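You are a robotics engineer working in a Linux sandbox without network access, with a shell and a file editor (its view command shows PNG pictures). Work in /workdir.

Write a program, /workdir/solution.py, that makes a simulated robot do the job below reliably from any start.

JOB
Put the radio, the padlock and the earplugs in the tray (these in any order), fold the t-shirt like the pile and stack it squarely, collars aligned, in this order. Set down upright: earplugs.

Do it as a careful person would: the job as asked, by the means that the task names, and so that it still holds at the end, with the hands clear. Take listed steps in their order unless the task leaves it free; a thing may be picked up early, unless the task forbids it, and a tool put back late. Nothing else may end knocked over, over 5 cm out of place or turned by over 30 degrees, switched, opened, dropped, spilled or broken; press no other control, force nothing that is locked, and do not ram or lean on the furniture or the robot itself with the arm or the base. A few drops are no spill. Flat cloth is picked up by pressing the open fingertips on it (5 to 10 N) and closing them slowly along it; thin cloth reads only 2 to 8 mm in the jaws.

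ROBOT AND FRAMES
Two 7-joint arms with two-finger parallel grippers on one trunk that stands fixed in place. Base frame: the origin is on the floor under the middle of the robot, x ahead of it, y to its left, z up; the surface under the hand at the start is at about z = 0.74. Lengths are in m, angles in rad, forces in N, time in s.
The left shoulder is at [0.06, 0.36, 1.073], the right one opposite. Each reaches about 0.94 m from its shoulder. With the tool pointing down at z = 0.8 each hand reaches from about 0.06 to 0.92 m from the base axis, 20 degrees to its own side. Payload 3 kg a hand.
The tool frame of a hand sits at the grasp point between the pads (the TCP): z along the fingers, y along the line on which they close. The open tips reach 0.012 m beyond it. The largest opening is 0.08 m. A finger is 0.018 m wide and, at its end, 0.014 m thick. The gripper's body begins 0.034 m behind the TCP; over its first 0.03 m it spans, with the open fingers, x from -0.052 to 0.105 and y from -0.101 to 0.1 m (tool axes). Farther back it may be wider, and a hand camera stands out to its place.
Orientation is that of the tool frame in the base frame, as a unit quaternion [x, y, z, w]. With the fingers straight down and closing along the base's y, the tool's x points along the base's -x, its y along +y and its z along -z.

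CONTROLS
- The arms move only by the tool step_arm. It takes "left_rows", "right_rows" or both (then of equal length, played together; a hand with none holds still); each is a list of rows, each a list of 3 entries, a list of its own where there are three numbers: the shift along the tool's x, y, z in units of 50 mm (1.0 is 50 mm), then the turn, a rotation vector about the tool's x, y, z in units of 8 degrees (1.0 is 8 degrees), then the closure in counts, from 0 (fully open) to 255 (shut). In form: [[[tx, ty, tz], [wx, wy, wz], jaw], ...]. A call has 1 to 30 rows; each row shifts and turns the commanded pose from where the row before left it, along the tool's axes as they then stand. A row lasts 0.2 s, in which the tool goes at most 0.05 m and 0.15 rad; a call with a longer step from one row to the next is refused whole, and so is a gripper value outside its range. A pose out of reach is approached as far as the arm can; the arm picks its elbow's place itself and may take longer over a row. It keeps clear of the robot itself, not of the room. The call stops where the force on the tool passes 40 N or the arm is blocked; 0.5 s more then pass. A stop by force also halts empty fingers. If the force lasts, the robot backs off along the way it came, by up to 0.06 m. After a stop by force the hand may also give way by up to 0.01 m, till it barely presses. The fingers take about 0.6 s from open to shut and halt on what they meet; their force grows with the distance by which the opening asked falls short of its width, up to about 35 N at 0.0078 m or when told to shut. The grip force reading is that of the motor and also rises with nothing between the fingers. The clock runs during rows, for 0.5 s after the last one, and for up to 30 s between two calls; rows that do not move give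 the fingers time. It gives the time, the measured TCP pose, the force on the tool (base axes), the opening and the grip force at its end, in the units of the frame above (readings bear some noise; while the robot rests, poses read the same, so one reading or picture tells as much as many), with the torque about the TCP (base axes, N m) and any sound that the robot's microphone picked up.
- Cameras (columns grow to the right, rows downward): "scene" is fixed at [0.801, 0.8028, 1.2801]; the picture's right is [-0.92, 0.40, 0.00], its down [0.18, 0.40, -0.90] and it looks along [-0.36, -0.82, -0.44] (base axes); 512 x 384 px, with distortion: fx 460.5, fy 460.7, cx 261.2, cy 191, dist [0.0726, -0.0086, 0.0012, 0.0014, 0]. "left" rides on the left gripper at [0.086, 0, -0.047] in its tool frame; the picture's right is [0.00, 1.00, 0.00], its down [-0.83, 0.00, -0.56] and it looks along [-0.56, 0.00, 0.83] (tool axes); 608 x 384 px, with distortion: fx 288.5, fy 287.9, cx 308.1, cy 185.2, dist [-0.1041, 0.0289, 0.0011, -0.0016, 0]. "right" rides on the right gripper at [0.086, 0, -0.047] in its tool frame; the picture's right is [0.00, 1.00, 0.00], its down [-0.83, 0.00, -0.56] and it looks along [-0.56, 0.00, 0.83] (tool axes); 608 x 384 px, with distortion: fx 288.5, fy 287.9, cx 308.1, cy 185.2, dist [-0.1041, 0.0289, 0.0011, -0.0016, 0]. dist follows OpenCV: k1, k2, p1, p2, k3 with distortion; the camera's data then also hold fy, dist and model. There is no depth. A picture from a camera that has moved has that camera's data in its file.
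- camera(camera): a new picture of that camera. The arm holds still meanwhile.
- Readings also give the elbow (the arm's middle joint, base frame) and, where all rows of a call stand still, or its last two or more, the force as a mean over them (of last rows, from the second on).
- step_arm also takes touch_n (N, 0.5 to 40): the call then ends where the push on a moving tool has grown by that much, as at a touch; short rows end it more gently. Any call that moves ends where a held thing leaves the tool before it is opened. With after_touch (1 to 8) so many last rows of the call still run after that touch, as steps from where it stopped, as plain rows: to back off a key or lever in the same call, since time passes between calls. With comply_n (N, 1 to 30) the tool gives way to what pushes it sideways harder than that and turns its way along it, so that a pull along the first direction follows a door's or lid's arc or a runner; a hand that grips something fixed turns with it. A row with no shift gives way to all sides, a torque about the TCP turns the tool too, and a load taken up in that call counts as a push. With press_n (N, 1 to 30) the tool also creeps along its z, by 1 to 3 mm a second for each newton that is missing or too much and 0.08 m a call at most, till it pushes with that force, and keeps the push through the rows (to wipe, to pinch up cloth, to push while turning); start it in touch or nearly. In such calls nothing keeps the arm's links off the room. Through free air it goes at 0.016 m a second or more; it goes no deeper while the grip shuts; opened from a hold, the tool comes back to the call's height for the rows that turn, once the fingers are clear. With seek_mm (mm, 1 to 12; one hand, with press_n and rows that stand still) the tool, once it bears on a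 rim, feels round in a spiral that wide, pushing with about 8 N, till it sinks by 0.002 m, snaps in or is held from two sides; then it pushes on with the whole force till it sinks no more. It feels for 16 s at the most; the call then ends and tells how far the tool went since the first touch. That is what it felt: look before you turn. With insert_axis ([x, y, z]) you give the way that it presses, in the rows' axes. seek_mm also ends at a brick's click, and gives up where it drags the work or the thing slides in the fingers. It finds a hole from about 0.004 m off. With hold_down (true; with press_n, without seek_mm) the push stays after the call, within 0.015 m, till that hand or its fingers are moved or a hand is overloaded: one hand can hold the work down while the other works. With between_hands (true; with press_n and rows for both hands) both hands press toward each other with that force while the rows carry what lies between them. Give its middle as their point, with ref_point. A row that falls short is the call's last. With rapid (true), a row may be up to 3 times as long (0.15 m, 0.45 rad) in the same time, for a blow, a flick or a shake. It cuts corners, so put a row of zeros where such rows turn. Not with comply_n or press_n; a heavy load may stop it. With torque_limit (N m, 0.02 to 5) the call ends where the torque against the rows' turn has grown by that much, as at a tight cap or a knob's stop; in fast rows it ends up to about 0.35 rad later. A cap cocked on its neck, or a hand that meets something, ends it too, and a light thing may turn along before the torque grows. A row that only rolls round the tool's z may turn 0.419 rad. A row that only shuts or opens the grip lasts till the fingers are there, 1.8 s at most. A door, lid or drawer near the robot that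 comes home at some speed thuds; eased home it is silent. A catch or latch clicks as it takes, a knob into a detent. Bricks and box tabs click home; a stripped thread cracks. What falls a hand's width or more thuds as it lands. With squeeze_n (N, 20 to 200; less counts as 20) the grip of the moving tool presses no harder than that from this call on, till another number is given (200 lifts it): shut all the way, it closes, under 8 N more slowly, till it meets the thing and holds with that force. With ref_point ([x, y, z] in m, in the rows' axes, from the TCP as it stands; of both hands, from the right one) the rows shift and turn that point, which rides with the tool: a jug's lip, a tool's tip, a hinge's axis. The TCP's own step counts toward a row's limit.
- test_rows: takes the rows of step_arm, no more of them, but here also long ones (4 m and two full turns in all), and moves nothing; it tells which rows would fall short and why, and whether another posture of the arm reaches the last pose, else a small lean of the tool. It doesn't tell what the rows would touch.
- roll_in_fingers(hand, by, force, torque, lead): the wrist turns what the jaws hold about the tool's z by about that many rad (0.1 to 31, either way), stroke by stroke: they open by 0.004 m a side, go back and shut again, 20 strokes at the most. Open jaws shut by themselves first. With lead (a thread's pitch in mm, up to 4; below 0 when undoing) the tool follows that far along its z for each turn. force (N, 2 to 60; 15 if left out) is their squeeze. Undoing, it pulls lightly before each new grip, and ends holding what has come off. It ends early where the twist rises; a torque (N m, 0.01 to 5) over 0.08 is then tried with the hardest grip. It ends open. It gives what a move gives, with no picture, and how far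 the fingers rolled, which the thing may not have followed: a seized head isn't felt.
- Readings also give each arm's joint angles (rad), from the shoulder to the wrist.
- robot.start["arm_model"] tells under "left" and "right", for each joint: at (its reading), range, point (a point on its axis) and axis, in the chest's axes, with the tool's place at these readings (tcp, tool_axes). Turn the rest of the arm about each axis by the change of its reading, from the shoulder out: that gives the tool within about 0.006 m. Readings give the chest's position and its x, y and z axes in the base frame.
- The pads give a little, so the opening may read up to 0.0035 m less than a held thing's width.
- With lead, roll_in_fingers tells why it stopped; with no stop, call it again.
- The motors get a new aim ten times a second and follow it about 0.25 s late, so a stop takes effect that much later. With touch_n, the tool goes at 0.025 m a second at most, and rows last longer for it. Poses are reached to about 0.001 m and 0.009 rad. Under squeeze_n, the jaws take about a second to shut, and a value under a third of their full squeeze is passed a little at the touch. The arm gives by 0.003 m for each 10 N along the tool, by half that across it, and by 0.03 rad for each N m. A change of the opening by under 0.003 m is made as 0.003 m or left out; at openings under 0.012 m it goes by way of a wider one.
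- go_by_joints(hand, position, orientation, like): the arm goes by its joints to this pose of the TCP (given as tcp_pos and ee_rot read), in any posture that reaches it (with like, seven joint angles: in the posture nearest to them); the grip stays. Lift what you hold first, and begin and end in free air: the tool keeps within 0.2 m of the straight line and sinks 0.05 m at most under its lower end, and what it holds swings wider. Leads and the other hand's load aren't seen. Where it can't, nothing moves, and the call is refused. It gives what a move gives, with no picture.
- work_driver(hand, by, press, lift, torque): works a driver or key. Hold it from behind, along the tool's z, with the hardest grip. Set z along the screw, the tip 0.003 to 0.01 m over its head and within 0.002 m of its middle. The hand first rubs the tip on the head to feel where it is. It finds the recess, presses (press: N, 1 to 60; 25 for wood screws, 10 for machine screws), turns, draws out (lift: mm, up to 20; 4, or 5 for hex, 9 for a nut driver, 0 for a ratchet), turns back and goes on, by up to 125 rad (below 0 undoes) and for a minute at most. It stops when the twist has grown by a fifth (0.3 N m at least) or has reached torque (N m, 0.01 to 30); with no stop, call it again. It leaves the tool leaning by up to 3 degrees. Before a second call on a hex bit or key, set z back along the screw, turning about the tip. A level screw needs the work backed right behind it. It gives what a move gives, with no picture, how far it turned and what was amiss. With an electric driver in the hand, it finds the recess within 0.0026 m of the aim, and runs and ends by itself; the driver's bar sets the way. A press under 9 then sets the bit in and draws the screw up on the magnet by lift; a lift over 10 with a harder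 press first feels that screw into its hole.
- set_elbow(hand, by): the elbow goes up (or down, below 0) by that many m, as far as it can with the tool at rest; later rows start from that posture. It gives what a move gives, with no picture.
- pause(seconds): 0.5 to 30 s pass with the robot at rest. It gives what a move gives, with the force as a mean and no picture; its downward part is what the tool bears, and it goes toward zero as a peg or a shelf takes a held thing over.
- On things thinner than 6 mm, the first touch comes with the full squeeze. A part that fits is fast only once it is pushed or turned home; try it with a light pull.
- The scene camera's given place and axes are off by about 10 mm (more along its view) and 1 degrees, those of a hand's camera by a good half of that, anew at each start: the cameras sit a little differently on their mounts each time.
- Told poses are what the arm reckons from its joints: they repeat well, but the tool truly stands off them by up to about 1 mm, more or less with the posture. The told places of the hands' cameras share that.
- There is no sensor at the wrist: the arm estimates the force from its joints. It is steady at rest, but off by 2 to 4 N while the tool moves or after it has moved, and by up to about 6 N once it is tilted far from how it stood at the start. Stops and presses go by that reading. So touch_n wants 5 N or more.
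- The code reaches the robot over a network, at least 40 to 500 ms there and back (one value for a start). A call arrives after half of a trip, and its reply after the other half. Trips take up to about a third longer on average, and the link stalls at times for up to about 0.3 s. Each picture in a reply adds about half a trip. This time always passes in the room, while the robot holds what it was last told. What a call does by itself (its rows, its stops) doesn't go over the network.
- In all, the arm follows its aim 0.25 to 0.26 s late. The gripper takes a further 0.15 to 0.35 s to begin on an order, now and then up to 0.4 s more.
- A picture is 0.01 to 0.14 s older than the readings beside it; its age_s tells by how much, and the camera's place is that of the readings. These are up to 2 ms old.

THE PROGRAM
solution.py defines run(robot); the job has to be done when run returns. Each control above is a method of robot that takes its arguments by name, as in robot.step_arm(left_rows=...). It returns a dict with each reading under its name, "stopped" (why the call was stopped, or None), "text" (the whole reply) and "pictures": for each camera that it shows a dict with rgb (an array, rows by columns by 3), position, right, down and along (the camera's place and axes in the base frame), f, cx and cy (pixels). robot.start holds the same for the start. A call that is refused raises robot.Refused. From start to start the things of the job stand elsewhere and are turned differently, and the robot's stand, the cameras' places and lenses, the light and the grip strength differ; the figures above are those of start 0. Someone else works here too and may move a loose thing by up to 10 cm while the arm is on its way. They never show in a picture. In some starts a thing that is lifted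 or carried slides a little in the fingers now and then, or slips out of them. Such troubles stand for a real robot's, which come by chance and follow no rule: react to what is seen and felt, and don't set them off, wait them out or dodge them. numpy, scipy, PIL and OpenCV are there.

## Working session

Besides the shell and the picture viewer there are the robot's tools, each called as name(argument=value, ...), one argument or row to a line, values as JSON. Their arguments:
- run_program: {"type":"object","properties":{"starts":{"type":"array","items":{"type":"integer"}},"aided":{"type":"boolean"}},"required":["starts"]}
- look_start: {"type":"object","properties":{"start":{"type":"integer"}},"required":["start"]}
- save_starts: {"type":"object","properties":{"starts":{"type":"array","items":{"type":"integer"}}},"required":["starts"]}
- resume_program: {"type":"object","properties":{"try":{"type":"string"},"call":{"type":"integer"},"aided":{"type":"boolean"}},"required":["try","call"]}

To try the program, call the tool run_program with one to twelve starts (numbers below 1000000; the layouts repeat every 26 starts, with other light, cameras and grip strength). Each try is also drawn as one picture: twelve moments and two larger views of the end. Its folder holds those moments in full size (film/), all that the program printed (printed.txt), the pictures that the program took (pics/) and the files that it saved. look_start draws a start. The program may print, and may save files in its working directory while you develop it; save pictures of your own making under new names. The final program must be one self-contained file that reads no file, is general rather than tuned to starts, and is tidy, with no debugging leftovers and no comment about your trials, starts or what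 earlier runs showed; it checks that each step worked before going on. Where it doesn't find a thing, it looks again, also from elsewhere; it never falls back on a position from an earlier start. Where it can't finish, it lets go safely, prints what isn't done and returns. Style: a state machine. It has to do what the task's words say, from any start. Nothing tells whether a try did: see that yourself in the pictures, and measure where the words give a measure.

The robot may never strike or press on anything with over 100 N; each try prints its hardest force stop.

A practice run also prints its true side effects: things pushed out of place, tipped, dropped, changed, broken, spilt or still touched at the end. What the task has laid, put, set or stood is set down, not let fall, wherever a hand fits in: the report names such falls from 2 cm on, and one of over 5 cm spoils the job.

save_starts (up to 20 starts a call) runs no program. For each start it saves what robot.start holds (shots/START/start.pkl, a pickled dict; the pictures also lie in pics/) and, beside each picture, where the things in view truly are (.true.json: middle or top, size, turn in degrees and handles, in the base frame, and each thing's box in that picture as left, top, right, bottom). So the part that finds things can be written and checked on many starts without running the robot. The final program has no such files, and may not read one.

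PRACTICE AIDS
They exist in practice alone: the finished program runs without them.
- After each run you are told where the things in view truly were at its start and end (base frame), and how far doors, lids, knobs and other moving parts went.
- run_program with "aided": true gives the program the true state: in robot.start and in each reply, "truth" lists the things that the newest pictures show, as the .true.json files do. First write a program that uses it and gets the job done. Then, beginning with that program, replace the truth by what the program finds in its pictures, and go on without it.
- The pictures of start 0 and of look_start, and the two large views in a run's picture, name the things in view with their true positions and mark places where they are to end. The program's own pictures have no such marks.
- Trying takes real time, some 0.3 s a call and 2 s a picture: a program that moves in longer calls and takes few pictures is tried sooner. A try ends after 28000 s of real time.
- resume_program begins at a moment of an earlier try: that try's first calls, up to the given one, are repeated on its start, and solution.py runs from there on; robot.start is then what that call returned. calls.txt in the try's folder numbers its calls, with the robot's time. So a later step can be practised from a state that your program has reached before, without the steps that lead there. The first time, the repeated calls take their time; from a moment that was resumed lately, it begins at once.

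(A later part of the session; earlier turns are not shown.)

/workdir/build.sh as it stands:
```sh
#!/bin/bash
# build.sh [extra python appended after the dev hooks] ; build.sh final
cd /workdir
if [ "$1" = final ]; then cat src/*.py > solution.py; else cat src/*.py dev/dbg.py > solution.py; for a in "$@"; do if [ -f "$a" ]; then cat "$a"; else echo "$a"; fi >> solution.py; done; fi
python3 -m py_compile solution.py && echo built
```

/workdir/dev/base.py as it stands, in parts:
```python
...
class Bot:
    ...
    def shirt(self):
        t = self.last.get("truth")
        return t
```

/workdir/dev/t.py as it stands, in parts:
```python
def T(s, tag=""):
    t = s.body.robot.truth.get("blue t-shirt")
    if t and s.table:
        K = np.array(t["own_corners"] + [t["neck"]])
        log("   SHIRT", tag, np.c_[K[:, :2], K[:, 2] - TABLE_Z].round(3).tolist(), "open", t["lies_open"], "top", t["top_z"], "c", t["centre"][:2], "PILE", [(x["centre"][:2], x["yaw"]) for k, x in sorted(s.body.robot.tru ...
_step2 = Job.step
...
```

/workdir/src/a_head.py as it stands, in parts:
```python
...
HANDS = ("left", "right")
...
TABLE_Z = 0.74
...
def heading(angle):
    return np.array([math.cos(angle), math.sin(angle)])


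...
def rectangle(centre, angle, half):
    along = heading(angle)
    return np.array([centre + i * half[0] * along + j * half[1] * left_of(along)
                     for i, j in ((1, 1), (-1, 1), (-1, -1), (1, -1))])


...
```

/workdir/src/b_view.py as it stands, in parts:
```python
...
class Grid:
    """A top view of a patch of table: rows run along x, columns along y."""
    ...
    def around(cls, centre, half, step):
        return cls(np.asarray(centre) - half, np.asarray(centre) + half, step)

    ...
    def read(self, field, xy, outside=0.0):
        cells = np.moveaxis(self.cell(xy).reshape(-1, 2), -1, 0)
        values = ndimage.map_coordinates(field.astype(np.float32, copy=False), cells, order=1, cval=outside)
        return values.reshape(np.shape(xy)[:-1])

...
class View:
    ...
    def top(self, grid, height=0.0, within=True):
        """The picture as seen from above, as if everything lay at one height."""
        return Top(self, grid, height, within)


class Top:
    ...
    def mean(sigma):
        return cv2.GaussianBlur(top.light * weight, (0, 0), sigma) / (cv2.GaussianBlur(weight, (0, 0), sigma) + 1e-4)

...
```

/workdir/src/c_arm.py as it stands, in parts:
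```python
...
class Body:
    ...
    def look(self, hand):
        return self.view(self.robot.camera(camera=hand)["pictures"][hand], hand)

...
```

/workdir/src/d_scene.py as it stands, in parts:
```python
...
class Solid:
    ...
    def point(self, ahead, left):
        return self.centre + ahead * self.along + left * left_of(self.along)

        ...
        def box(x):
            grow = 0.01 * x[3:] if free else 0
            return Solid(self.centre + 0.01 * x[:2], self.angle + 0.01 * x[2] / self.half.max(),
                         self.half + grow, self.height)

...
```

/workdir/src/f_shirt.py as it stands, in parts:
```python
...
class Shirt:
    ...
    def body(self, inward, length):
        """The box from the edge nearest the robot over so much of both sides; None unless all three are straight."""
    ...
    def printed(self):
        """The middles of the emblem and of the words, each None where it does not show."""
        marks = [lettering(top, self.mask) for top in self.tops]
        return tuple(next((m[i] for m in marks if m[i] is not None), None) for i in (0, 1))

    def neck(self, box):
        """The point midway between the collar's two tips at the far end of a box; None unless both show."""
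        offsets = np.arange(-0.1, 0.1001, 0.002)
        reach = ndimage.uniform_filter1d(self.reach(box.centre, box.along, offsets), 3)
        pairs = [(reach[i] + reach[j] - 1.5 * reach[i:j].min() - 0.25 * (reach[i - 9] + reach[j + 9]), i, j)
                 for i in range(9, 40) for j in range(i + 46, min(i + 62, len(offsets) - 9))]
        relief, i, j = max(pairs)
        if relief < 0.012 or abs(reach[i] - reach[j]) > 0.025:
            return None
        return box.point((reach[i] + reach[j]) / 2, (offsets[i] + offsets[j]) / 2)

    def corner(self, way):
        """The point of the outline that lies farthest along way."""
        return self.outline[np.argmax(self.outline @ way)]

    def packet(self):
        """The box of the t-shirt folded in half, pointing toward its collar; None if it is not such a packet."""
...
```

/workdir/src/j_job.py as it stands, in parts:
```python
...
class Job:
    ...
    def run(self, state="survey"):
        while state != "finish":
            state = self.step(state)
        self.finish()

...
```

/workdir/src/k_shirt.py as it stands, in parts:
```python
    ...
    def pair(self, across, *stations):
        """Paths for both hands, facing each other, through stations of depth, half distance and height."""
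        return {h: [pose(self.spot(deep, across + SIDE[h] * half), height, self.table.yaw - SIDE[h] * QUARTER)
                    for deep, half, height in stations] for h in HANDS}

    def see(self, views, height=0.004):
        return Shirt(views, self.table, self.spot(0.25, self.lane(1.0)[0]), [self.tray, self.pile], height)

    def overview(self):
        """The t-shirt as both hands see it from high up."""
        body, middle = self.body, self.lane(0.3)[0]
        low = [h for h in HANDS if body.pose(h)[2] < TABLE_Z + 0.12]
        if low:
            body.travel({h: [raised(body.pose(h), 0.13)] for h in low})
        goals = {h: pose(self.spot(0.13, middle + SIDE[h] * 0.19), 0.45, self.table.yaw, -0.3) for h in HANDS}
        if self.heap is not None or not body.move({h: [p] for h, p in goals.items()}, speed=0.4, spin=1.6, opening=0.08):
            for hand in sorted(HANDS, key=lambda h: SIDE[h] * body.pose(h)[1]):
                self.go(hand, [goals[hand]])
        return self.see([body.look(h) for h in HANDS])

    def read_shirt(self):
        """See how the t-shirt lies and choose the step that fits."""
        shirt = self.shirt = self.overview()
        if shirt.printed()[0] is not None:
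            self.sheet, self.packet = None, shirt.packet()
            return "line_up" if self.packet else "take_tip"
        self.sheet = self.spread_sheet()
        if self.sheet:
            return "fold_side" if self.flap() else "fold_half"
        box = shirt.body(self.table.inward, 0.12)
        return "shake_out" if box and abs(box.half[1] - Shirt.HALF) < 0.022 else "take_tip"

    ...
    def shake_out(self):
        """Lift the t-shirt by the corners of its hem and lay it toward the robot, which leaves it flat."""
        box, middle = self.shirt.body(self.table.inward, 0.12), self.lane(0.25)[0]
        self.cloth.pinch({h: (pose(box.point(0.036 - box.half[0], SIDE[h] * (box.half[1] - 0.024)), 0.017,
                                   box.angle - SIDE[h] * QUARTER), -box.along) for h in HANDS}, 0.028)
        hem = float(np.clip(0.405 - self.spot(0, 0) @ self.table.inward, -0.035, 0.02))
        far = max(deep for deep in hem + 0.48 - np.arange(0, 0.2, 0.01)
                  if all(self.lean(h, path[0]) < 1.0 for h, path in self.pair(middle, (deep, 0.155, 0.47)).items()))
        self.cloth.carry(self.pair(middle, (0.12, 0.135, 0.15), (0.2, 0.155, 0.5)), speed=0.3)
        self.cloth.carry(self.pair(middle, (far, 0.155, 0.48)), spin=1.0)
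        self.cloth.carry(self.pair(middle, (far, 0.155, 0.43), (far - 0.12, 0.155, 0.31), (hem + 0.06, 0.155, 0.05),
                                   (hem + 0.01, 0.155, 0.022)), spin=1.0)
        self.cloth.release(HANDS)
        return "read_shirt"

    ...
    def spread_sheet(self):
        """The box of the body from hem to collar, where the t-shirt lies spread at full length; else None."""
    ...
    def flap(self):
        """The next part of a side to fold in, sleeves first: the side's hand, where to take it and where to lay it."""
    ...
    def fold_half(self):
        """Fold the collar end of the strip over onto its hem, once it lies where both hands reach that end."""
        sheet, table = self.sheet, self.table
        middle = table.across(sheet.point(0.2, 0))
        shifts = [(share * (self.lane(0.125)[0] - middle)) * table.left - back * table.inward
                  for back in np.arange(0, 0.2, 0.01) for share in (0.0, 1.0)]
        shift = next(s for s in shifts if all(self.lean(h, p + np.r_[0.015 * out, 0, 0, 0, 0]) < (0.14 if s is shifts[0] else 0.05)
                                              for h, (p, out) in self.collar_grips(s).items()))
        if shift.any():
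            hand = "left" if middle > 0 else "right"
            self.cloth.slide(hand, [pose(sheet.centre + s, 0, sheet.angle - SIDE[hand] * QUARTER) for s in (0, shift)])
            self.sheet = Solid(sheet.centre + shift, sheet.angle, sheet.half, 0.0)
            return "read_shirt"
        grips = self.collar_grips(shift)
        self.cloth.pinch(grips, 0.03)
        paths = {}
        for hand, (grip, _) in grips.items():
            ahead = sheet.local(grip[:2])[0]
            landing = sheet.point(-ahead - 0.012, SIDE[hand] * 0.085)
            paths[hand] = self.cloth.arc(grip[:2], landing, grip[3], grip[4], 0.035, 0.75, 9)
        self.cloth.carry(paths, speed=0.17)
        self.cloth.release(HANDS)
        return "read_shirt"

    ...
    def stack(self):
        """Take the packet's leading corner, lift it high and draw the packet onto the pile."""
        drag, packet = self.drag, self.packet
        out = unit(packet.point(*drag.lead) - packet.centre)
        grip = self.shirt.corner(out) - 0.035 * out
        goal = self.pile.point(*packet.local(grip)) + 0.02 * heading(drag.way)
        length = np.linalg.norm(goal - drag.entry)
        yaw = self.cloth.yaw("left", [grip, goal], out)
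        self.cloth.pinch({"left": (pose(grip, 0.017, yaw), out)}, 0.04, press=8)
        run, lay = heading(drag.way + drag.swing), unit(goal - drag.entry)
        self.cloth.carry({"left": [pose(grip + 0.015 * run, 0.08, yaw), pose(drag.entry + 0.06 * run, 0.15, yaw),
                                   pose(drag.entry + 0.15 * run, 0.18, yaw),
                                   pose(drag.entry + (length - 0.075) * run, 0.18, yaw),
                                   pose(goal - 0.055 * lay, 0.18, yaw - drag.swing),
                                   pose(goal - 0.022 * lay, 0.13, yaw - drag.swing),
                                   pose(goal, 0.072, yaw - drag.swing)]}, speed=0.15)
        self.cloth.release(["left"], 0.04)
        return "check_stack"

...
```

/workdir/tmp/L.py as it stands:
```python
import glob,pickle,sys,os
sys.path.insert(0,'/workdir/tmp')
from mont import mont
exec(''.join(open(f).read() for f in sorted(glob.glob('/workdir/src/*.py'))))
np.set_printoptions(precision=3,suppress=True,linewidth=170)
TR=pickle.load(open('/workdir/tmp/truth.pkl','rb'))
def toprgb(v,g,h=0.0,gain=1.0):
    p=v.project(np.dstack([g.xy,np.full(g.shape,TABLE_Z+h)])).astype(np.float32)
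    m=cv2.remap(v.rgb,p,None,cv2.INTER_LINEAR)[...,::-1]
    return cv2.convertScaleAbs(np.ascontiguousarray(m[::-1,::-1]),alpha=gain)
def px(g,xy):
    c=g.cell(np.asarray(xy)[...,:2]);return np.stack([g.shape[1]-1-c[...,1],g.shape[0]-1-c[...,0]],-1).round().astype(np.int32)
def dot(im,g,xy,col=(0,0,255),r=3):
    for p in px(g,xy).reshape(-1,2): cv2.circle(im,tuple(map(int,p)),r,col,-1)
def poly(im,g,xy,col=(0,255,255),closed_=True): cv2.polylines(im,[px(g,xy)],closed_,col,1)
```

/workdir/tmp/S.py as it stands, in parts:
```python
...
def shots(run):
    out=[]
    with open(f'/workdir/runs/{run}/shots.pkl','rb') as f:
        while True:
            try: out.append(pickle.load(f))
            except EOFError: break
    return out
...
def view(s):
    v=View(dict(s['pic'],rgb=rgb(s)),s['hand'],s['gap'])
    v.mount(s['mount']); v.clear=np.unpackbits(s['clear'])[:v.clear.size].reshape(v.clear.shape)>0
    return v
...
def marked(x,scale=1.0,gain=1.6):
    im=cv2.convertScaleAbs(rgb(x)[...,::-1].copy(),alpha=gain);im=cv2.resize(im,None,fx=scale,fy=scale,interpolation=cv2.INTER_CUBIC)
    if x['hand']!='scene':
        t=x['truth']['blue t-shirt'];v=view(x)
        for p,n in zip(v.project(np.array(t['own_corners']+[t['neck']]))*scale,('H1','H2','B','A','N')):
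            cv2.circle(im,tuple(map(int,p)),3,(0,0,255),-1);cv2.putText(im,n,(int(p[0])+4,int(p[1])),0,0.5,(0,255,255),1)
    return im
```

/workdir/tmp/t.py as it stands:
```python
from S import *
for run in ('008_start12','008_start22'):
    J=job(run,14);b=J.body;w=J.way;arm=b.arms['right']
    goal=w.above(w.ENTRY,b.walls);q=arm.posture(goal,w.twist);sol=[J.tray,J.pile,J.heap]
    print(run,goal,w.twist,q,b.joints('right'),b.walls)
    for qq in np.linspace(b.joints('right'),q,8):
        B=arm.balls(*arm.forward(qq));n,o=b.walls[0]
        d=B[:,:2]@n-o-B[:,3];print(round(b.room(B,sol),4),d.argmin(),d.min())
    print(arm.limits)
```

View /workdir/tmp/a.png

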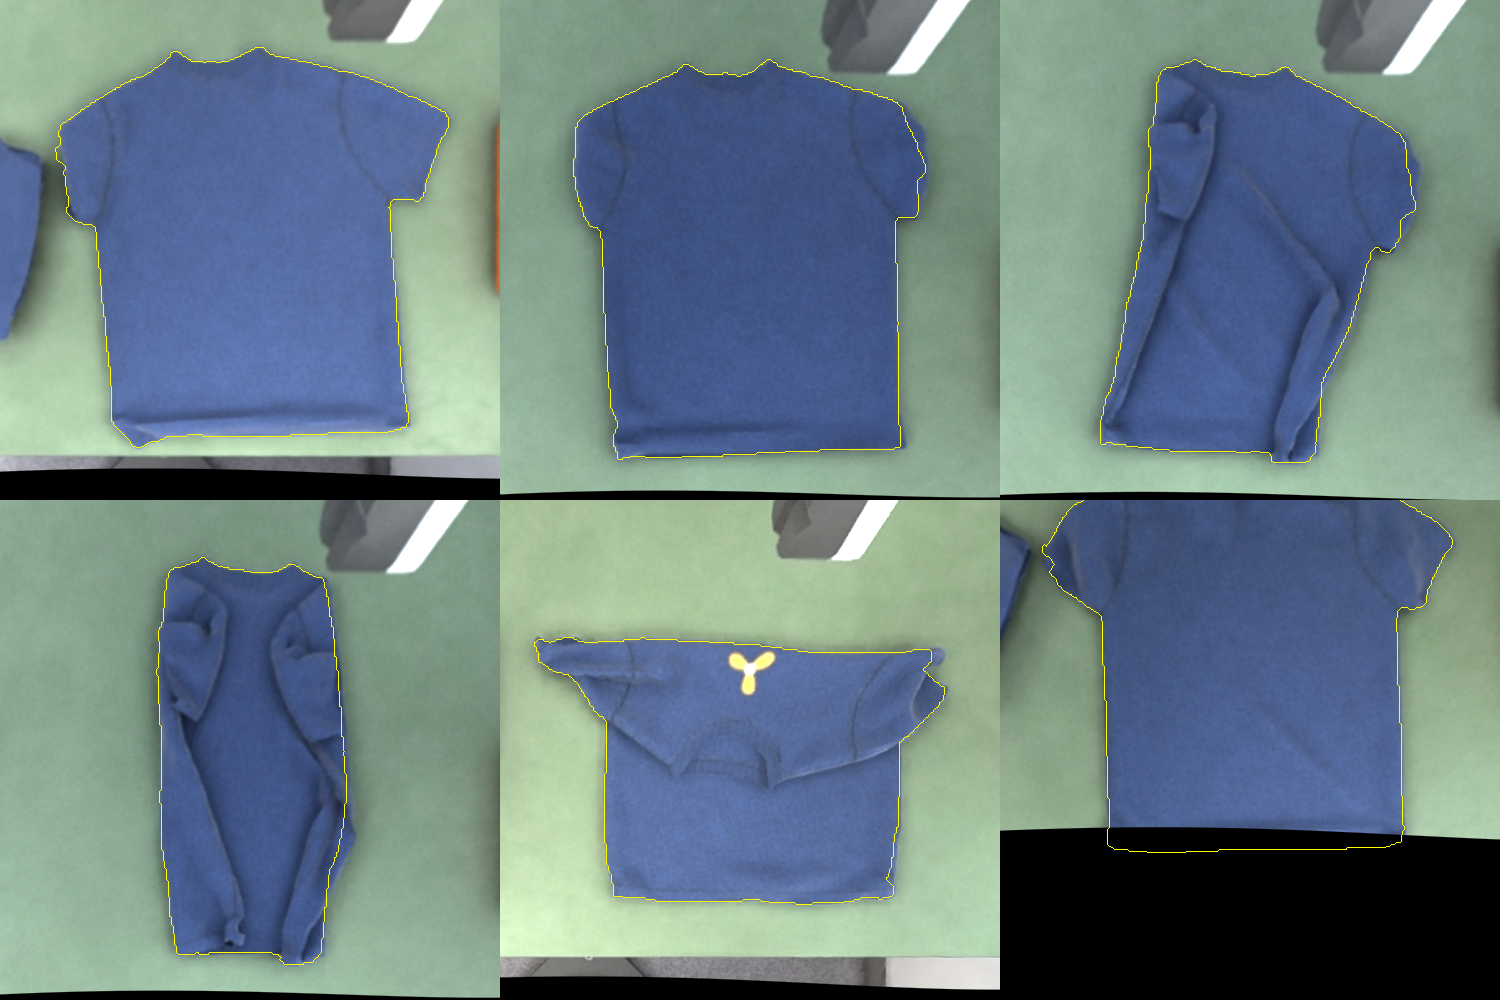

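```bash
cd /workdir && export PYTHONPATH=$PYTHONPATH:tmp; python3 - <<'E'
s=open('src/f_shirt.py').read()
a=s.index("        offsets = np.arange(-0.1, 0.1001"); b=s.index("    def corner(")
s=s[:a]+'''        offsets = np.arange(-0.12, 0.1201, 0.002)
        reach = ndimage.uniform_filter1d(self.reach(box.centre, box.along, offsets), 3)
        peak = sum(np.minimum(reach - np.roll(reach, shift), 0.012) for shift in (-9, 9))
        pairs = [(min(peak[i], peak[j]) + (reach[i] + reach[j]) / 2 - np.median(reach[i + 12:j - 11]), i, j)
                 for i in range(9, 60) for j in range(i + 46, min(i + 60, len(offsets) - 9))
                 if abs(reach[i] - reach[j]) < 0.025]
        relief, i, j = max(pairs, default=(0, 0, 0))
        return box.point((reach[i] + reach[j]) / 2, (offsets[i] + offsets[j]) / 2) if relief > 0.014 else None

'''+s[b:]
open('src/f_shirt.py','w').write(s)
s=open('src/k_shirt.py').read()
s=s.replace('''        if shirt.printed()[0] is not None:
            self.sheet, self.packet = None, shirt.packet()
            return "line_up" if self.packet else "take_tip"
        self.sheet = self.spread_sheet()
        if self.sheet:
            return "fold_side" if self.flap() else "fold_half"
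''','''        self.packet = shirt.packet() if self.sheet or self.packet else None
        self.sheet = self.spread_sheet()
        if self.packet:
            return "line_up"
        if self.sheet and shirt.printed()[0] is not None:
            self.sheet = None
            return "take_tip"
        if self.sheet:
            return "fold_side" if self.flap() else "fold_half"
''')
s=s.replace('''        return self.see([body.look(h) for h in HANDS])
''','''        return self.see([body.look(h) for h in HANDS], 0.012 if self.sheet or self.packet else 0.005)
''')
s=s.replace('''< 1.0 for h, path in self.pair(middle, (deep, 0.155, 0.47)).items()))
''','''< 0.95 for h, path in self.pair(middle, (deep, 0.155, 0.47)).items()))
        hem = min(hem, far - 0.465)
''')
open('src/k_shirt.py','w').write(s)
E
./build.sh dev/t.py; python3 tmp/v5.py | grep -v "^  hem"
```

```text
built
010_start1 sides printed (None, None) neck [ 0.88  -0.016] truth [0.867, -0.019, 0.742]
  sheet [ 0.648 -0.042] [0.468 0.352] 0.1119474802574974 flap ('left', array([0.734, 0.142]), array([ 0.746, -0.004]))
  packet None
010_start12 sides printed (None, None) neck [0.865 0.038] truth [0.85, 0.033, 0.745]
  sheet [0.63 0.02] [0.471 0.352] 0.07569474881292285 flap ('left', array([0.722, 0.196]), array([0.728, 0.06 ]))
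  packet None
010_start18 sides printed (None, None) neck None truth [0.947, -0.045, 0.742]
  packet None
010_start12 fold_sides printed (None, None) neck None truth [0.852, 0.011, 0.743]
  sheet [0.63  0.007] [0.468 0.352] 0.020137008879442368 flap ('right', array([ 0.739, -0.164]), array([ 0.732, -0.018]))
  packet None
010_start12 half printed (None, None) neck [0.866 0.01 ] truth [0.854, 0.007, 0.743]
  sheet [0.631 0.006] [0.471 0.352] 0.013763157518446588 flap None
{'left': (array([ 0.833,  0.084,  0.757, -0.957,  0.2  ,  0.   ]), array([0.817, 0.576])), 'right': (array([ 0.823, -0.064,  0.757,  0.985,  0.2  ,  0.   ]), array([ 0.833, -0.553]))} [np.float64(0.13427734375), np.float64(0.11230468749999999)]
  packet None
010_start9 hem printed (array([ 0.737, -0.206]), None) neck None truth [0.61, -0.174, 0.746]
  packet None
012_start12 stack printed (array([0.501, 0.001]), array([ 0.553, -0.002])) neck None truth [0.433, 0.012, 0.774]
  packet (array([0.504, 0.006]), array([0.217, 0.216]), np.float64(3.083145257781889))
```

```bash
cd /workdir && sed -i 's/np.clip(0.405 - self.spot/np.clip(0.385 - self.spot/; s/< (0.14 if s is shifts/< (0.2 if s is shifts/' src/k_shirt.py && ./build.sh dev/t.py
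```

```text
built
```

run_program(
  starts=[1,10,11,0,9,19],
  aided=true,
)

```text
start 1: the program ran to its end; ended at 290 s after 168 calls; force stops 0; side effects: none; picture: runs/015_start1/film.png
truly, at the start (base frame, m): radio middle [0.486, -0.376, 0.755], turned -168.0 degrees; shirt tray top [0.69, -0.45, 0.744], turned -90.0 degrees; padlock middle [0.588, -0.174, 0.75], turned -59.0 degrees; earplugs middle [0.466, 0.152, 0.762], turned -84.0 degrees; blue t-shirt middle [0.709, -0.026, 0.77], its own corners (two of the hem, then the upper outer ends) [[0.642, 0.02, 0.742], [0.688, -0.049, 0.744], [0.668, -0.102, 0.741], [0.687, 0.077, 0.741]], the middle of its top edge [0.793, -0.083, 0.749], 17% lying open; tray middle [0.69, -0.45, 0.76], turned -90.0 degrees; folded blue t-shirt middle [0.652, 0.3, 0.771], turned -98.0 degrees; folded blue t-shirt middle [0.661, 0.295, 0.75], turned -101.0 degrees
truly, at the end (base frame, m): radio middle [0.727, -0.458, 0.759], turned -180.0 degrees; padlock middle [0.645, -0.485, 0.754], turned -90.0 degrees; earplugs middle [0.647, -0.435, 0.766], turned 141.0 degrees; blue t-shirt middle [0.835, 0.003, 0.752], its own corners (two of the hem, then the upper outer ends) [[0.925, 0.049, 0.753], [0.885, -0.15, 0.753], [0.81, -0.03, 0.748], [0.854, 0.031, 0.754]], the middle of its top edge [0.955, -0.042, 0.742], 32% lying open; folded blue t-shirt middle [0.652, 0.3, 0.771], turned -98.0 degrees; folded blue t-shirt middle [0.661, 0.295, 0.75], turned -101.0 degrees; tray middle [0.69, -0.45, 0.76], turned -90.0 degrees
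Not done: the t-shirt not folded and stacked

start 10: the program ran to its end; ended at 302 s after 172 calls; force stops 0; side effects: none; picture: runs/015_start10/film.png
truly, at the start (base frame, m): radio middle [0.607, -0.102, 0.755], turned -107.0 degrees; shirt tray top [0.69, -0.35, 0.744], turned -90.0 degrees; padlock middle [0.467, -0.02, 0.75], turned 37.0 degrees; earplugs middle [0.511, 0.24, 0.762], turned 106.0 degrees; blue t-shirt middle [0.609, 0.081, 0.77], its own corners (two of the hem, then the upper outer ends) [[0.534, 0.109, 0.742], [0.596, 0.054, 0.744], [0.59, -0.003, 0.741], [0.562, 0.175, 0.741]], the middle of its top edge [0.706, 0.048, 0.749], 18% lying open; tray middle [0.69, -0.35, 0.76], turned -90.0 degrees; folded blue t-shirt middle [0.618, 0.471, 0.771], turned -103.0 degrees; folded blue t-shirt middle [0.627, 0.469, 0.75], turned -105.0 degrees
truly, at the end (base frame, m): radio middle [0.71, -0.377, 0.759], turned -89.0 degrees; shirt tray top [0.691, -0.346, 0.744], turned -90.0 degrees; padlock middle [0.737, -0.304, 0.754], turned 180.0 degrees; earplugs middle [0.656, -0.292, 0.766], turned 106.0 degrees; blue t-shirt middle [0.598, 0.464, 0.783], its own corners (two of the hem, then the upper outer ends) [[0.724, 0.502, 0.774], [0.618, 0.309, 0.749], [0.601, 0.431, 0.793], [0.59, 0.468, 0.796]], the middle of its top edge [0.713, 0.434, 0.762], 30% lying open; folded blue t-shirt middle [0.58, 0.534, 0.771], turned -111.0 degrees; folded blue t-shirt middle [0.62, 0.482, 0.75], turned -107.0 degrees; licence key case middle [0.62, 0.707, 0.748], turned 3.0 degrees; tray middle [0.691, -0.346, 0.76], turned -90.0 degrees; bus coupler middle [0.505, 0.707, 0.748], turned -2.0 degrees
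truly, parts that move: brown mailer right inner wall turns from 90 (shut) to 0 (open) degrees: -0 at the start, -0 to -0 on the way, -0 at the end; brown mailer right wall top turns from 90 (shut) to 0 (open) degrees: -0 at the start, -0 to -0 on the way, -0 at the end; brown mailer right front ear turns from 90 (shut) to 0 (open) degrees: -0 at the start, -0 to -0 on the way, -0 at the end
pick_item: the fingers met something beside the radio
Done.

start 11: the program ran to its end; ended at 317 s after 177 calls; force stops 0; side effects: none; picture: runs/015_start11/film.png
truly, at the start (base frame, m): radio middle [0.449, -0.315, 0.755], turned 145.0 degrees; shirt tray top [0.69, -0.35, 0.744], turned -90.0 degrees; padlock middle [0.592, -0.073, 0.75], turned 120.0 degrees; earplugs middle [0.505, 0.356, 0.762], turned 114.0 degrees; blue t-shirt middle [0.714, 0.084, 0.77], its own corners (two of the hem, then the upper outer ends) [[0.633, 0.084, 0.742], [0.71, 0.053, 0.744], [0.724, -0.002, 0.741], [0.637, 0.156, 0.741]], the middle of its top edge [0.816, 0.086, 0.749], 18% lying open; folded blue t-shirt middle [0.756, 0.391, 0.771], turned -83.0 degrees; tray middle [0.69, -0.35, 0.76], turned -90.0 degrees; folded blue t-shirt middle [0.768, 0.4, 0.75], turned -86.0 degrees
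truly, at the end (base frame, m): radio middle [0.726, -0.358, 0.759], turned 180.0 degrees; padlock middle [0.642, -0.385, 0.754], turned 90.0 degrees; earplugs middle [0.646, -0.336, 0.766], turned -22.0 degrees; blue t-shirt middle [0.748, 0.377, 0.795], its own corners (two of the hem, then the upper outer ends) [[0.839, 0.451, 0.797], [0.795, 0.262, 0.747], [0.722, 0.282, 0.796], [0.757, 0.394, 0.8]], the middle of its top edge [0.868, 0.375, 0.783], 28% lying open; folded blue t-shirt middle [0.756, 0.391, 0.771], turned -83.0 degrees; folded blue t-shirt middle [0.768, 0.4, 0.75], turned -86.0 degrees; tray middle [0.69, -0.35, 0.76], turned -90.0 degrees
Done.

start 0: the program ran to its end; ended at 196 s after 101 calls; force stops 0; side effects: none; picture: runs/015_start0/film.png
truly, at the start (base frame, m): radio middle [0.536, -0.379, 0.755], turned -14.0 degrees; shirt tray top [0.74, -0.4, 0.744], turned -90.0 degrees; padlock middle [0.516, -0.151, 0.75], turned 160.0 degrees; earplugs middle [0.525, 0.301, 0.762], turned 152.0 degrees; blue t-shirt middle [0.75, 0.031, 0.77], its own corners (two of the hem, then the upper outer ends) [[0.67, 0.021, 0.742], [0.75, 0.001, 0.744], [0.771, -0.053, 0.741], [0.665, 0.093, 0.741]], the middle of its top edge [0.851, 0.046, 0.749], 18% lying open; tray middle [0.74, -0.4, 0.76], turned -90.0 degrees
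truly, at the end (base frame, m): radio middle [0.777, -0.411, 0.759], turned 0.0 degrees; shirt tray top [0.74, -0.4, 0.744], turned -90.0 degrees; padlock middle [0.692, -0.441, 0.754], turned 180.0 degrees; earplugs middle [0.693, -0.338, 0.766], turned 15.0 degrees; blue t-shirt middle [0.608, -0.041, 0.74], its own corners (two of the hem, then the upper outer ends) [[0.438, -0.188, 0.731], [0.437, 0.085, 0.725], [0.689, 0.185, 0.75], [0.713, -0.235, 0.741]], the middle of its top edge [0.822, -0.028, 0.742], 82% lying open
truly, parts that move: brown mailer right front ear turns from 90 (shut) to 0 (open) degrees: -0 at the start, -0 to -0 on the way, -0 at the end; brown mailer right inner wall turns from 90 (shut) to 0 (open) degrees: -0 at the start, -0 to -0 on the way, -0 at the end; brown mailer right wall top turns from 90 (shut) to 0 (open) degrees: -0 at the start, -0 to -0 on the way, -0 at the end
shake_out: the fingers took no cloth
Not done: the t-shirt not folded and stacked

start 9: the program ran to its end; ended at 232 s after 137 calls; force stops 1, the hardest at 40 N; side effects: none; picture: runs/015_start9/film.png
truly, at the start (base frame, m): radio middle [0.457, -0.486, 0.755], turned -180.0 degrees; shirt tray top [0.69, -0.65, 0.744], turned -90.0 degrees; padlock middle [0.575, -0.361, 0.75], turned 135.0 degrees; earplugs middle [0.562, -0.021, 0.762], turned 49.0 degrees; blue t-shirt middle [0.667, -0.166, 0.77], its own corners (two of the hem, then the upper outer ends) [[0.601, -0.119, 0.742], [0.646, -0.188, 0.744], [0.625, -0.241, 0.741], [0.647, -0.063, 0.741]], the middle of its top edge [0.75, -0.224, 0.749], 18% lying open; folded blue t-shirt middle [0.685, 0.224, 0.771], turned -92.0 degrees; folded blue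 t-shirt middle [0.694, 0.225, 0.75], turned -95.0 degrees
truly, at the end (base frame, m): radio middle [0.727, -0.655, 0.759], turned 180.0 degrees; shirt tray top [0.69, -0.65, 0.744], turned -90.0 degrees; padlock middle [0.637, -0.682, 0.754], turned 90.0 degrees; earplugs middle [0.642, -0.627, 0.766], turned 49.0 degrees; blue t-shirt middle [0.622, -0.108, 0.747], its own corners (two of the hem, then the upper outer ends) [[0.399, -0.226, 0.755], [0.381, -0.028, 0.752], [0.7, -0.045, 0.757], [0.725, -0.13, 0.757]], the middle of its top edge [0.836, -0.12, 0.742], 61% lying open
truly, parts that move: brown mailer right inner wall turns from 90 (shut) to 0 (open) degrees: -0 at the start, -0 to -0 on the way, -0 at the end; brown mailer right front ear turns from 90 (shut) to 0 (open) degrees: -0 at the start, -0 to -0 on the way, -0 at the end; brown mailer right wall top turns from 90 (shut) to 0 (open) degrees: -0 at the start, -0 to -0 on the way, -0 at the end; brown mailer right outer wall turns from 90 (shut) to 0 (open) degrees: -0 at the start, -0 to -0 on the way, -0 at the end; brown mailer right back ear turns from 90 (shut) to 0 (open) degrees: 0 at the start, 0 to 0 on the way, 0 at the end
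pick_item: the fingers met something beside the radio
Not done: the t-shirt not folded and stacked

start 19: the program ran to its end; ended at 147 s after 94 calls; force stops 2, the hardest at 40 N; side effects: none; picture: runs/015_start19/film.png
truly, at the start (base frame, m): radio middle [0.583, -0.29, 0.755], turned 11.0 degrees; shirt tray top [0.79, -0.35, 0.744], turned -90.0 degrees; padlock middle [0.719, -0.164, 0.75], turned -28.0 degrees; earplugs middle [0.602, 0.357, 0.762], turned 65.0 degrees; blue t-shirt middle [0.759, 0.129, 0.77], its own corners (two of the hem, then the upper outer ends) [[0.689, 0.168, 0.742], [0.742, 0.104, 0.744], [0.727, 0.049, 0.741], [0.727, 0.229, 0.741]], the middle of its top edge [0.85, 0.082, 0.749], 18% lying open
truly, at the end (base frame, m): radio middle [0.83, -0.358, 0.759], turned 0.0 degrees; shirt tray top [0.79, -0.35, 0.744], turned -90.0 degrees; padlock middle [0.744, -0.379, 0.754], turned 0.0 degrees; earplugs middle [0.745, -0.289, 0.766], turned 110.0 degrees; blue t-shirt middle [0.76, 0.13, 0.769], its own corners (two of the hem, then the upper outer ends) [[0.689, 0.168, 0.742], [0.741, 0.104, 0.744], [0.727, 0.049, 0.741], [0.727, 0.229, 0.741]], the middle of its top edge [0.85, 0.082, 0.749], 18% lying open; folded blue t-shirt middle [0.847, 0.517, 0.771], turned -76.0 degrees; folded blue t-shirt middle [0.857, 0.53, 0.75], turned -79.0 degrees
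take_tip: the arm did not get there (stopped in row 12 (right hand): the force on the tool passed its limit at 40 N (the readings are from after the stop); the commanded pose is now the measured one)
read_shirt: the arm did not get there (stopped in row 2 (right hand): the arm was blocked; the commanded pose is now the measured one)
read_shirt: the arm did not get there (stopped in row 2 (right hand): the arm was blocked (forearm on something outside); the commanded pose is now the measured one)
read_shirt: the arm did not get there (stopped in row 2 (right hand): the arm was blocked (forearm on something outside); the commanded pose is now the measured one)
read_shirt: the arm did not get there (stopped in row 2 (right hand): the arm was blocked (forearm on something outside); the commanded pose is now the measured one)
read_shirt: the arm did not get there (stopped in row 2 (right hand): the arm was blocked (forearm on something outside); the commanded pose is now the measured one)
read_shirt: the arm did not get there (stopped in row 2 (right hand): the arm was blocked; the commanded pose is now the measured one)
read_shirt: the arm did not get there (stopped in row 2 (right hand): the arm was blocked; the commanded pose is now the measured one)
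read_shirt: the arm did not get there (out of reach)
read_shirt: the arm did not get there (out of reach)
read_shirt: the arm did not get there (out of reach)
read_shirt: the arm did not get there (stopped in row 2 (right hand): the arm was blocked; the commanded pose is now the measured one)
read_shirt: the arm did not get there (stopped in row 2 (right hand): the arm was blocked; the commanded pose is now the measured one)
read_shirt: the arm did not get there (stopped in row 2 (right hand): the arm was blocked; the commanded pose is now the measured one)
Not done: the t-shirt not folded and stacked
```

```bash
cd /workdir; export PYTHONPATH=$PYTHONPATH:tmp; cat > tmp/V.py <<'E'
from S import *
# V.py cols size run[:states] ... : top views of each look of the shirt (two views merged)
cols,size=int(sys.argv[1]),int(sys.argv[2]); ims=[]
for a in sys.argv[3:]:
    r,*f=a.split(':'); S=[x for x in shots(r) if x['hand']!='scene' and x['state'] in ('read_shirt','line_up','check_stack','stack','fold_side','fold_half')]
    groups=[]
    for x in S:
        if groups and x['n']==groups[-1][-1]['n']+1 and x['hand']!=groups[-1][-1]['hand']: groups[-1].append(x)
        else: groups.append([x])
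    idx=range(len(groups))
    if f: idx=[i for p in f[0].split(',') for i in (list(idx)[slice(*[int(q) if q else None for q in p.split('..')])] if '..' in p else [list(idx)[int(p)]])]
    for i in idx:
        G=groups[i]; t=G[-1]['truth'].get('blue t-shirt'); c=np.array(t['centre'][:2])
        small=t['lies_open']<0.4; h=t['centre'][2]-TABLE_Z+(0.006 if small else 0)
        half=0.19 if small else 0.29
        g=Grid.around(c,half-1e-6,2*half/size)
        V=[view(x) for x in G]; im=toprgb(V[0],g,h)
        if len(V)>1:
            other=toprgb(V[1],g,h).astype(float); ok=[v.top(g,h).seen[::-1,::-1] for v in V]
            both=ok[0]&ok[1]
            if both.sum()>100: other*=im[both].mean(0)/other[both].mean(0)
            use=(ok[1]&(~ok[0]|(g.xy[::-1,::-1,1]<c[1]-0.0)))
            im[use]=other.clip(0,255)[use]
        im=cv2.convertScaleAbs(im,alpha=150/max(40,np.median(im[size//3:-size//3,size//3:-size//3,0]))*1.15)
        dot(im,g,np.array(t['own_corners']+[t['neck']]),(0,0,255),2)
        p=G[-1]['truth'].get('folded blue t-shirt')
        if p and small: poly(im,g,rectangle(np.array(p['centre'][:2])-0.006*heading(math.radians(p['yaw']+90)),math.radians(p['yaw']+90),(0.11,0.1)))
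        cv2.putText(im,f"{r[4:]} {i} #{G[0]['n']} {G[0]['state']}",(3,12),0,0.45,(0,0,0),1); ims.append(im[:size,:size])
while len(ims)%cols: ims.append(np.zeros_like(ims[0]))
cv2.imwrite('tmp/a.png',np.vstack([np.hstack(ims[i:i+cols]) for i in range(0,len(ims),cols)]))
E
python3 tmp/V.py 6 320 015_start11:1.. 015_start10:1..; for r in 11 10; do grep -A1 -E "SHIRT|TROUBLE" runs/015_start$r/log.txt | grep -v "^--" | sed 's/array//g; s/np.float64//g' | cut -c1-250; done
```

```text
   SHIRT -> take_tip [[0.633, 0.084, 0.002], [0.71, 0.053, 0.004], [0.724, -0.002, 0.001], [0.637, 0.156, 0.001], [0.816, 0.086, 0.009]] open 0.18 top 0.828 c [0.714, 0.084] PILE [([0.756, 0.391], -83.0), ([0.768, 0.4], -86.0)]
   area 0.025 sheet None packet None drag None pile (([0.745, 0.384]), ([0.218, 0.195]), (0.075))
   SHIRT -> shake_out [[0.466, -0.204, 0.002], [0.51, 0.112, 0.001], [0.747, 0.231, 0.011], [0.707, -0.232, 0.007], [0.592, 0.013, 0.006]] open 0.59 top 0.78 c [0.642, -0.014] PILE [([0.756, 0.391], -83.0), ([0.768, 0.4], -86.0)]
   area 0.1088 sheet None packet None drag None pile (([0.745, 0.384]), ([0.218, 0.195]), (0.075))
   SHIRT -> fold_side [[0.397, -0.177, 0.002], [0.416, 0.136, 0.002], [0.678, 0.179, 0.007], [0.732, -0.19, 0.001], [0.817, 0.057, 0.002]] open 0.85 top 0.773 c [0.606, 0.022] PILE [([0.756, 0.391], -83.0), ([0.768, 0.4], -86.0)]
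   area 0.1546 sheet (([0.594, 0.03 ]), ([0.47 , 0.352]), 0.127) packet None drag None pile (([0.745, 0.384]), ([0.218, 0.195]), (0.075))
   SHIRT -> fold_side [[0.396, -0.176, 0.002], [0.422, 0.136, 0.002], [0.672, 0.127, 0.014], [0.735, -0.189, 0.001], [0.816, 0.065, 0.002]] open 0.74 top 0.779 c [0.608, 0.011] PILE [([0.756, 0.391], -83.0), ([0.768, 0.4], -86.0)]
   area 0.1303 sheet (([0.588, 0.035]), ([0.47 , 0.352]), 0.152) packet None drag None pile (([0.745, 0.384]), ([0.218, 0.195]), (0.075))
   SHIRT -> fold_side [[0.416, -0.171, 0.011], [0.421, 0.136, 0.002], [0.672, 0.143, 0.018], [0.694, 0.038, 0.011], [0.816, 0.065, 0.002]] open 0.57 top 0.779 c [0.603, 0.04] PILE [([0.756, 0.391], -83.0), ([0.768, 0.4], -86.0)]
   area 0.0997 sheet (([0.588, 0.035]), ([0.47 , 0.352]), 0.15) packet None drag None pile (([0.745, 0.384]), ([0.218, 0.195]), (0.075))
   SHIRT -> fold_side [[0.418, -0.179, 0.011], [0.393, 0.121, 0.002], [0.663, 0.143, 0.018], [0.69, 0.039, 0.011], [0.811, 0.072, 0.002]] open 0.56 top 0.779 c [0.597, 0.035] PILE [([0.756, 0.391], -83.0), ([0.768, 0.4], -86.0)]
   area 0.0949 sheet (([0.583, 0.038]), ([0.47 , 0.352]), 0.167) packet None drag None pile (([0.745, 0.384]), ([0.218, 0.195]), (0.075))
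   SHIRT -> fold_half [[0.397, -0.072, 0.018], [0.393, 0.121, 0.002], [0.663, 0.143, 0.018], [0.689, 0.039, 0.011], [0.811, 0.072, 0.002]] open 0.54 top 0.779 c [0.597, 0.037] PILE [([0.756, 0.391], -83.0), ([0.768, 0.4], -86.0)]
   area 0.0912 sheet (([0.584, 0.038]), ([0.47 , 0.352]), 0.167) packet None drag None pile (([0.745, 0.384]), ([0.218, 0.195]), (0.075))
   SHIRT -> line_up [[0.397, -0.065, 0.012], [0.391, 0.125, 0.002], [0.462, 0.111, 0.017], [0.464, 0.001, 0.012], [0.359, -0.004, -0.009]] open 0.28 top 0.784 c [0.465, 0.02] PILE [([0.756, 0.391], -83.0), ([0.768, 0.4], -86.0)]
   area 0.0412 sheet None packet (([0.469, 0.016]), ([0.202, 0.229]), (-2.901)) drag None pile (([0.745, 0.384]), ([0.218, 0.195]), (0.075))
   SHIRT -> line_up [[0.621, 0.093, 0.013], [0.626, -0.098, 0.002], [0.542, -0.08, 0.017], [0.55, 0.033, 0.011], [0.664, 0.029, 0.002]] open 0.29 top 0.783 c [0.547, 0.014] PILE [([0.756, 0.391], -83.0), ([0.768, 0.4], -86.0)]
   area 0.0411 sheet None packet (([0.538, 0.016]), ([0.202, 0.228]), (0.079)) drag (1, (0.0)) pile (([0.756, 0.388]), ([0.223, 0.198]), (0.079))
   SHIRT -> line_up [[0.627, 0.19, 0.013], [0.615, -0.003, 0.002], [0.534, 0.024, 0.017], [0.55, 0.136, 0.01], [0.667, 0.122, 0.002]] open 0.29 top 0.783 c [0.546, 0.117] PILE [([0.756, 0.391], -83.0), ([0.768, 0.4], -86.0)]
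   area 0.0501 sheet None packet (([0.545, 0.121]), ([0.214, 0.231]), (0.079)) drag (1, (0.0)) pile (([0.756, 0.388]), ([0.223, 0.198]), (0.079))
   SHIRT -> stack [[0.627, 0.19, 0.013], [0.615, -0.003, 0.002], [0.534, 0.024, 0.017], [0.55, 0.136, 0.01], [0.667, 0.122, 0.002]] open 0.29 top 0.783 c [0.546, 0.117] PILE [([0.756, 0.391], -83.0), ([0.768, 0.4], -86.0)]
   area 0.0506 sheet None packet (([0.547, 0.12 ]), ([0.217, 0.23 ]), (0.107)) drag (1, (0.0)) pile (([0.756, 0.388]), ([0.223, 0.198]), (0.079))
   SHIRT -> finish [[0.839, 0.451, 0.057], [0.795, 0.262, 0.007], [0.722, 0.282, 0.056], [0.757, 0.394, 0.06], [0.868, 0.375, 0.043]] open 0.28 top 0.823 c [0.748, 0.377] PILE [([0.756, 0.391], -83.0), ([0.768, 0.4], -86.0)]
   area 0.0506 sheet None packet (([0.547, 0.12 ]), ([0.217, 0.23 ]), (0.107)) drag (1, (0.0)) pile (([0.756, 0.388]), ([0.223, 0.198]), (0.079))
TROUBLE pick_item the fingers met something beside the radio line 1381
  #20 [38.3|73] step n=5  r:[ 0.591 -0.098  0.89 ] g72.1 F[0. 2. 1.] 
   SHIRT -> take_tip [[0.534, 0.109, 0.002], [0.596, 0.054, 0.004], [0.59, -0.003, 0.001], [0.562, 0.175, 0.001], [0.706, 0.048, 0.009]] open 0.18 top 0.828 c [0.609, 0.081] PILE [([0.618, 0.471], -103.0), ([0.627, 0.469], -105.0)]
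   area 0.0305 sheet None packet None drag None pile (([0.612, 0.465]), ([0.22 , 0.198]), (-0.238))
   SHIRT -> shake_out [[0.474, -0.165, 0.004], [0.481, 0.16, 0.002], [0.747, 0.271, 0.012], [0.744, -0.159, 0.012], [0.608, 0.047, 0.006]] open 0.62 top 0.774 c [0.652, 0.027] PILE [([0.618, 0.471], -103.0), ([0.627, 0.469], -105.0)]
   area 0.1133 sheet None packet None drag None pile (([0.612, 0.465]), ([0.22 , 0.198]), (-0.238))
   SHIRT -> fold_side [[0.386, -0.176, 0.004], [0.381, 0.147, -0.003], [0.696, 0.213, 0.008], [0.742, -0.231, 0.011], [0.842, 0.025, 0.002]] open 0.92 top 0.776 c [0.626, 0.006] PILE [([0.618, 0.471], -103.0), ([0.627, 0.469], -105.0)]
   area 0.1659 sheet (([0.618, 0.013]), ([0.47 , 0.352]), 0.061) packet None drag None pile (([0.612, 0.465]), ([0.22 , 0.198]), (-0.238))
   SHIRT -> fold_side [[0.388, -0.177, 0.005], [0.404, 0.158, 0.009], [0.698, 0.035, 0.02], [0.742, -0.23, 0.011], [0.84, 0.031, 0.002]] open 0.78 top 0.782 c [0.627, -0.01] PILE [([0.618, 0.471], -103.0), ([0.627, 0.469], -105.0)]
   area 0.1358 sheet (([0.611, 0.015]), ([0.47 , 0.352]), 0.074) packet None drag None pile (([0.612, 0.465]), ([0.22 , 0.198]), (-0.238))
   SHIRT -> fold_side [[0.375, -0.118, 0.006], [0.404, 0.158, 0.009], [0.698, 0.037, 0.011], [0.701, 0.014, 0.007], [0.84, 0.031, 0.002]] open 0.6 top 0.776 c [0.624, 0.014] PILE [([0.618, 0.471], -103.0), ([0.627, 0.469], -105.0)]
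   area 0.102 sheet (([0.611, 0.015]), ([0.47 , 0.352]), 0.072) packet None drag None pile (([0.612, 0.465]), ([0.22 , 0.198]), (-0.238))
   SHIRT -> fold_side [[0.374, -0.135, 0.006], [0.386, 0.108, -0.002], [0.687, 0.04, 0.011], [0.692, 0.016, 0.007], [0.831, 0.043, 0.002]] open 0.58 top 0.774 c [0.615, 0.01] PILE [([0.618, 0.471], -103.0), ([0.627, 0.469], -105.0)]
   area 0.0973 sheet (([0.601, 0.019]), ([0.47 , 0.352]), 0.096) packet None drag None pile (([0.612, 0.465]), ([0.22 , 0.198]), (-0.238))
   SHIRT -> fold_half [[0.366, -0.078, 0.006], [0.387, 0.119, -0.001], [0.685, 0.04, 0.01], [0.689, 0.017, 0.007], [0.828, 0.037, 0.002]] open 0.56 top 0.774 c [0.611, 0.015] PILE [([0.618, 0.471], -103.0), ([0.627, 0.469], -105.0)]
   area 0.0927 sheet (([0.599, 0.017]), ([0.47 , 0.352]), 0.085) packet None drag None pile (([0.612, 0.465]), ([0.22 , 0.198]), (-0.238))
   SHIRT -> line_up [[0.368, -0.085, -0.003], [0.382, 0.129, -0.004], [0.451, 0.024, 0.018], [0.479, -0.006, 0.016], [0.353, -0.008, -0.034]] open 0.3 top 0.777 c [0.463, 0.003] PILE [([0.618, 0.471], -103.0), ([0.627, 0.469], -105.0)]
   area 0.0427 sheet None packet (([0.477, 0.003]), ([0.198, 0.233]), (-3.032)) drag None pile (([0.612, 0.465]), ([0.22 , 0.198]), (-0.238))
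   SHIRT -> line_up [[0.662, 0.07, 0.006], [0.603, -0.146, 0.009], [0.552, -0.026, 0.009], [0.539, 0.014, 0.013], [0.675, -0.02, 0.002]] open 0.32 top 0.778 c [0.548, -0.001] PILE [([0.618, 0.471], -103.0), ([0.627, 0.469], -105.0)]
   area 0.0424 sheet None packet (([0.538, 0.001]), ([0.204, 0.231]), (-0.246)) drag (-1, (-0.0)) pile (([0.614, 0.467]), ([0.221, 0.198]), (-0.246))
   SHIRT -> line_up [[0.914, 0.214, 0.007], [0.823, 0.007, 0.009], [0.793, 0.134, 0.01], [0.784, 0.175, 0.013], [0.915, 0.123, 0.002]] open 0.32 top 0.777 c [0.79, 0.158] PILE [([0.618, 0.471], -103.0), ([0.627, 0.469], -105.0)]
   area 0.056 sheet None packet (([0.8  , 0.159]), ([0.238, 0.236]), (-0.246)) drag (-1, (-0.0)) pile (([0.614, 0.467]), ([0.221, 0.198]), (-0.246))
   SHIRT -> stack [[0.914, 0.214, 0.007], [0.823, 0.007, 0.009], [0.793, 0.134, 0.01], [0.784, 0.175, 0.013], [0.915, 0.123, 0.002]] open 0.32 top 0.777 c [0.79, 0.158] PILE [([0.618, 0.471], -103.0), ([0.627, 0.469], -105.0)]
   area 0.0564 sheet None packet (([0.798, 0.163]), ([0.241, 0.226]), (-0.216)) drag (-1, (-0.0)) pile (([0.614, 0.467]), ([0.221, 0.198]), (-0.246))
   SHIRT -> finish [[0.724, 0.502, 0.034], [0.618, 0.309, 0.009], [0.601, 0.431, 0.053], [0.59, 0.468, 0.056], [0.713, 0.434, 0.022]] open 0.3 top 0.812 c [0.598, 0.464] PILE [([0.58, 0.534], -111.0), ([0.62, 0.482], -107.0)]
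   area 0.0564 sheet None packet (([0.798, 0.163]), ([0.241, 0.226]), (-0.216)) drag (-1, (-0.0)) pile (([0.614, 0.467]), ([0.221, 0.198]), (-0.246))
```

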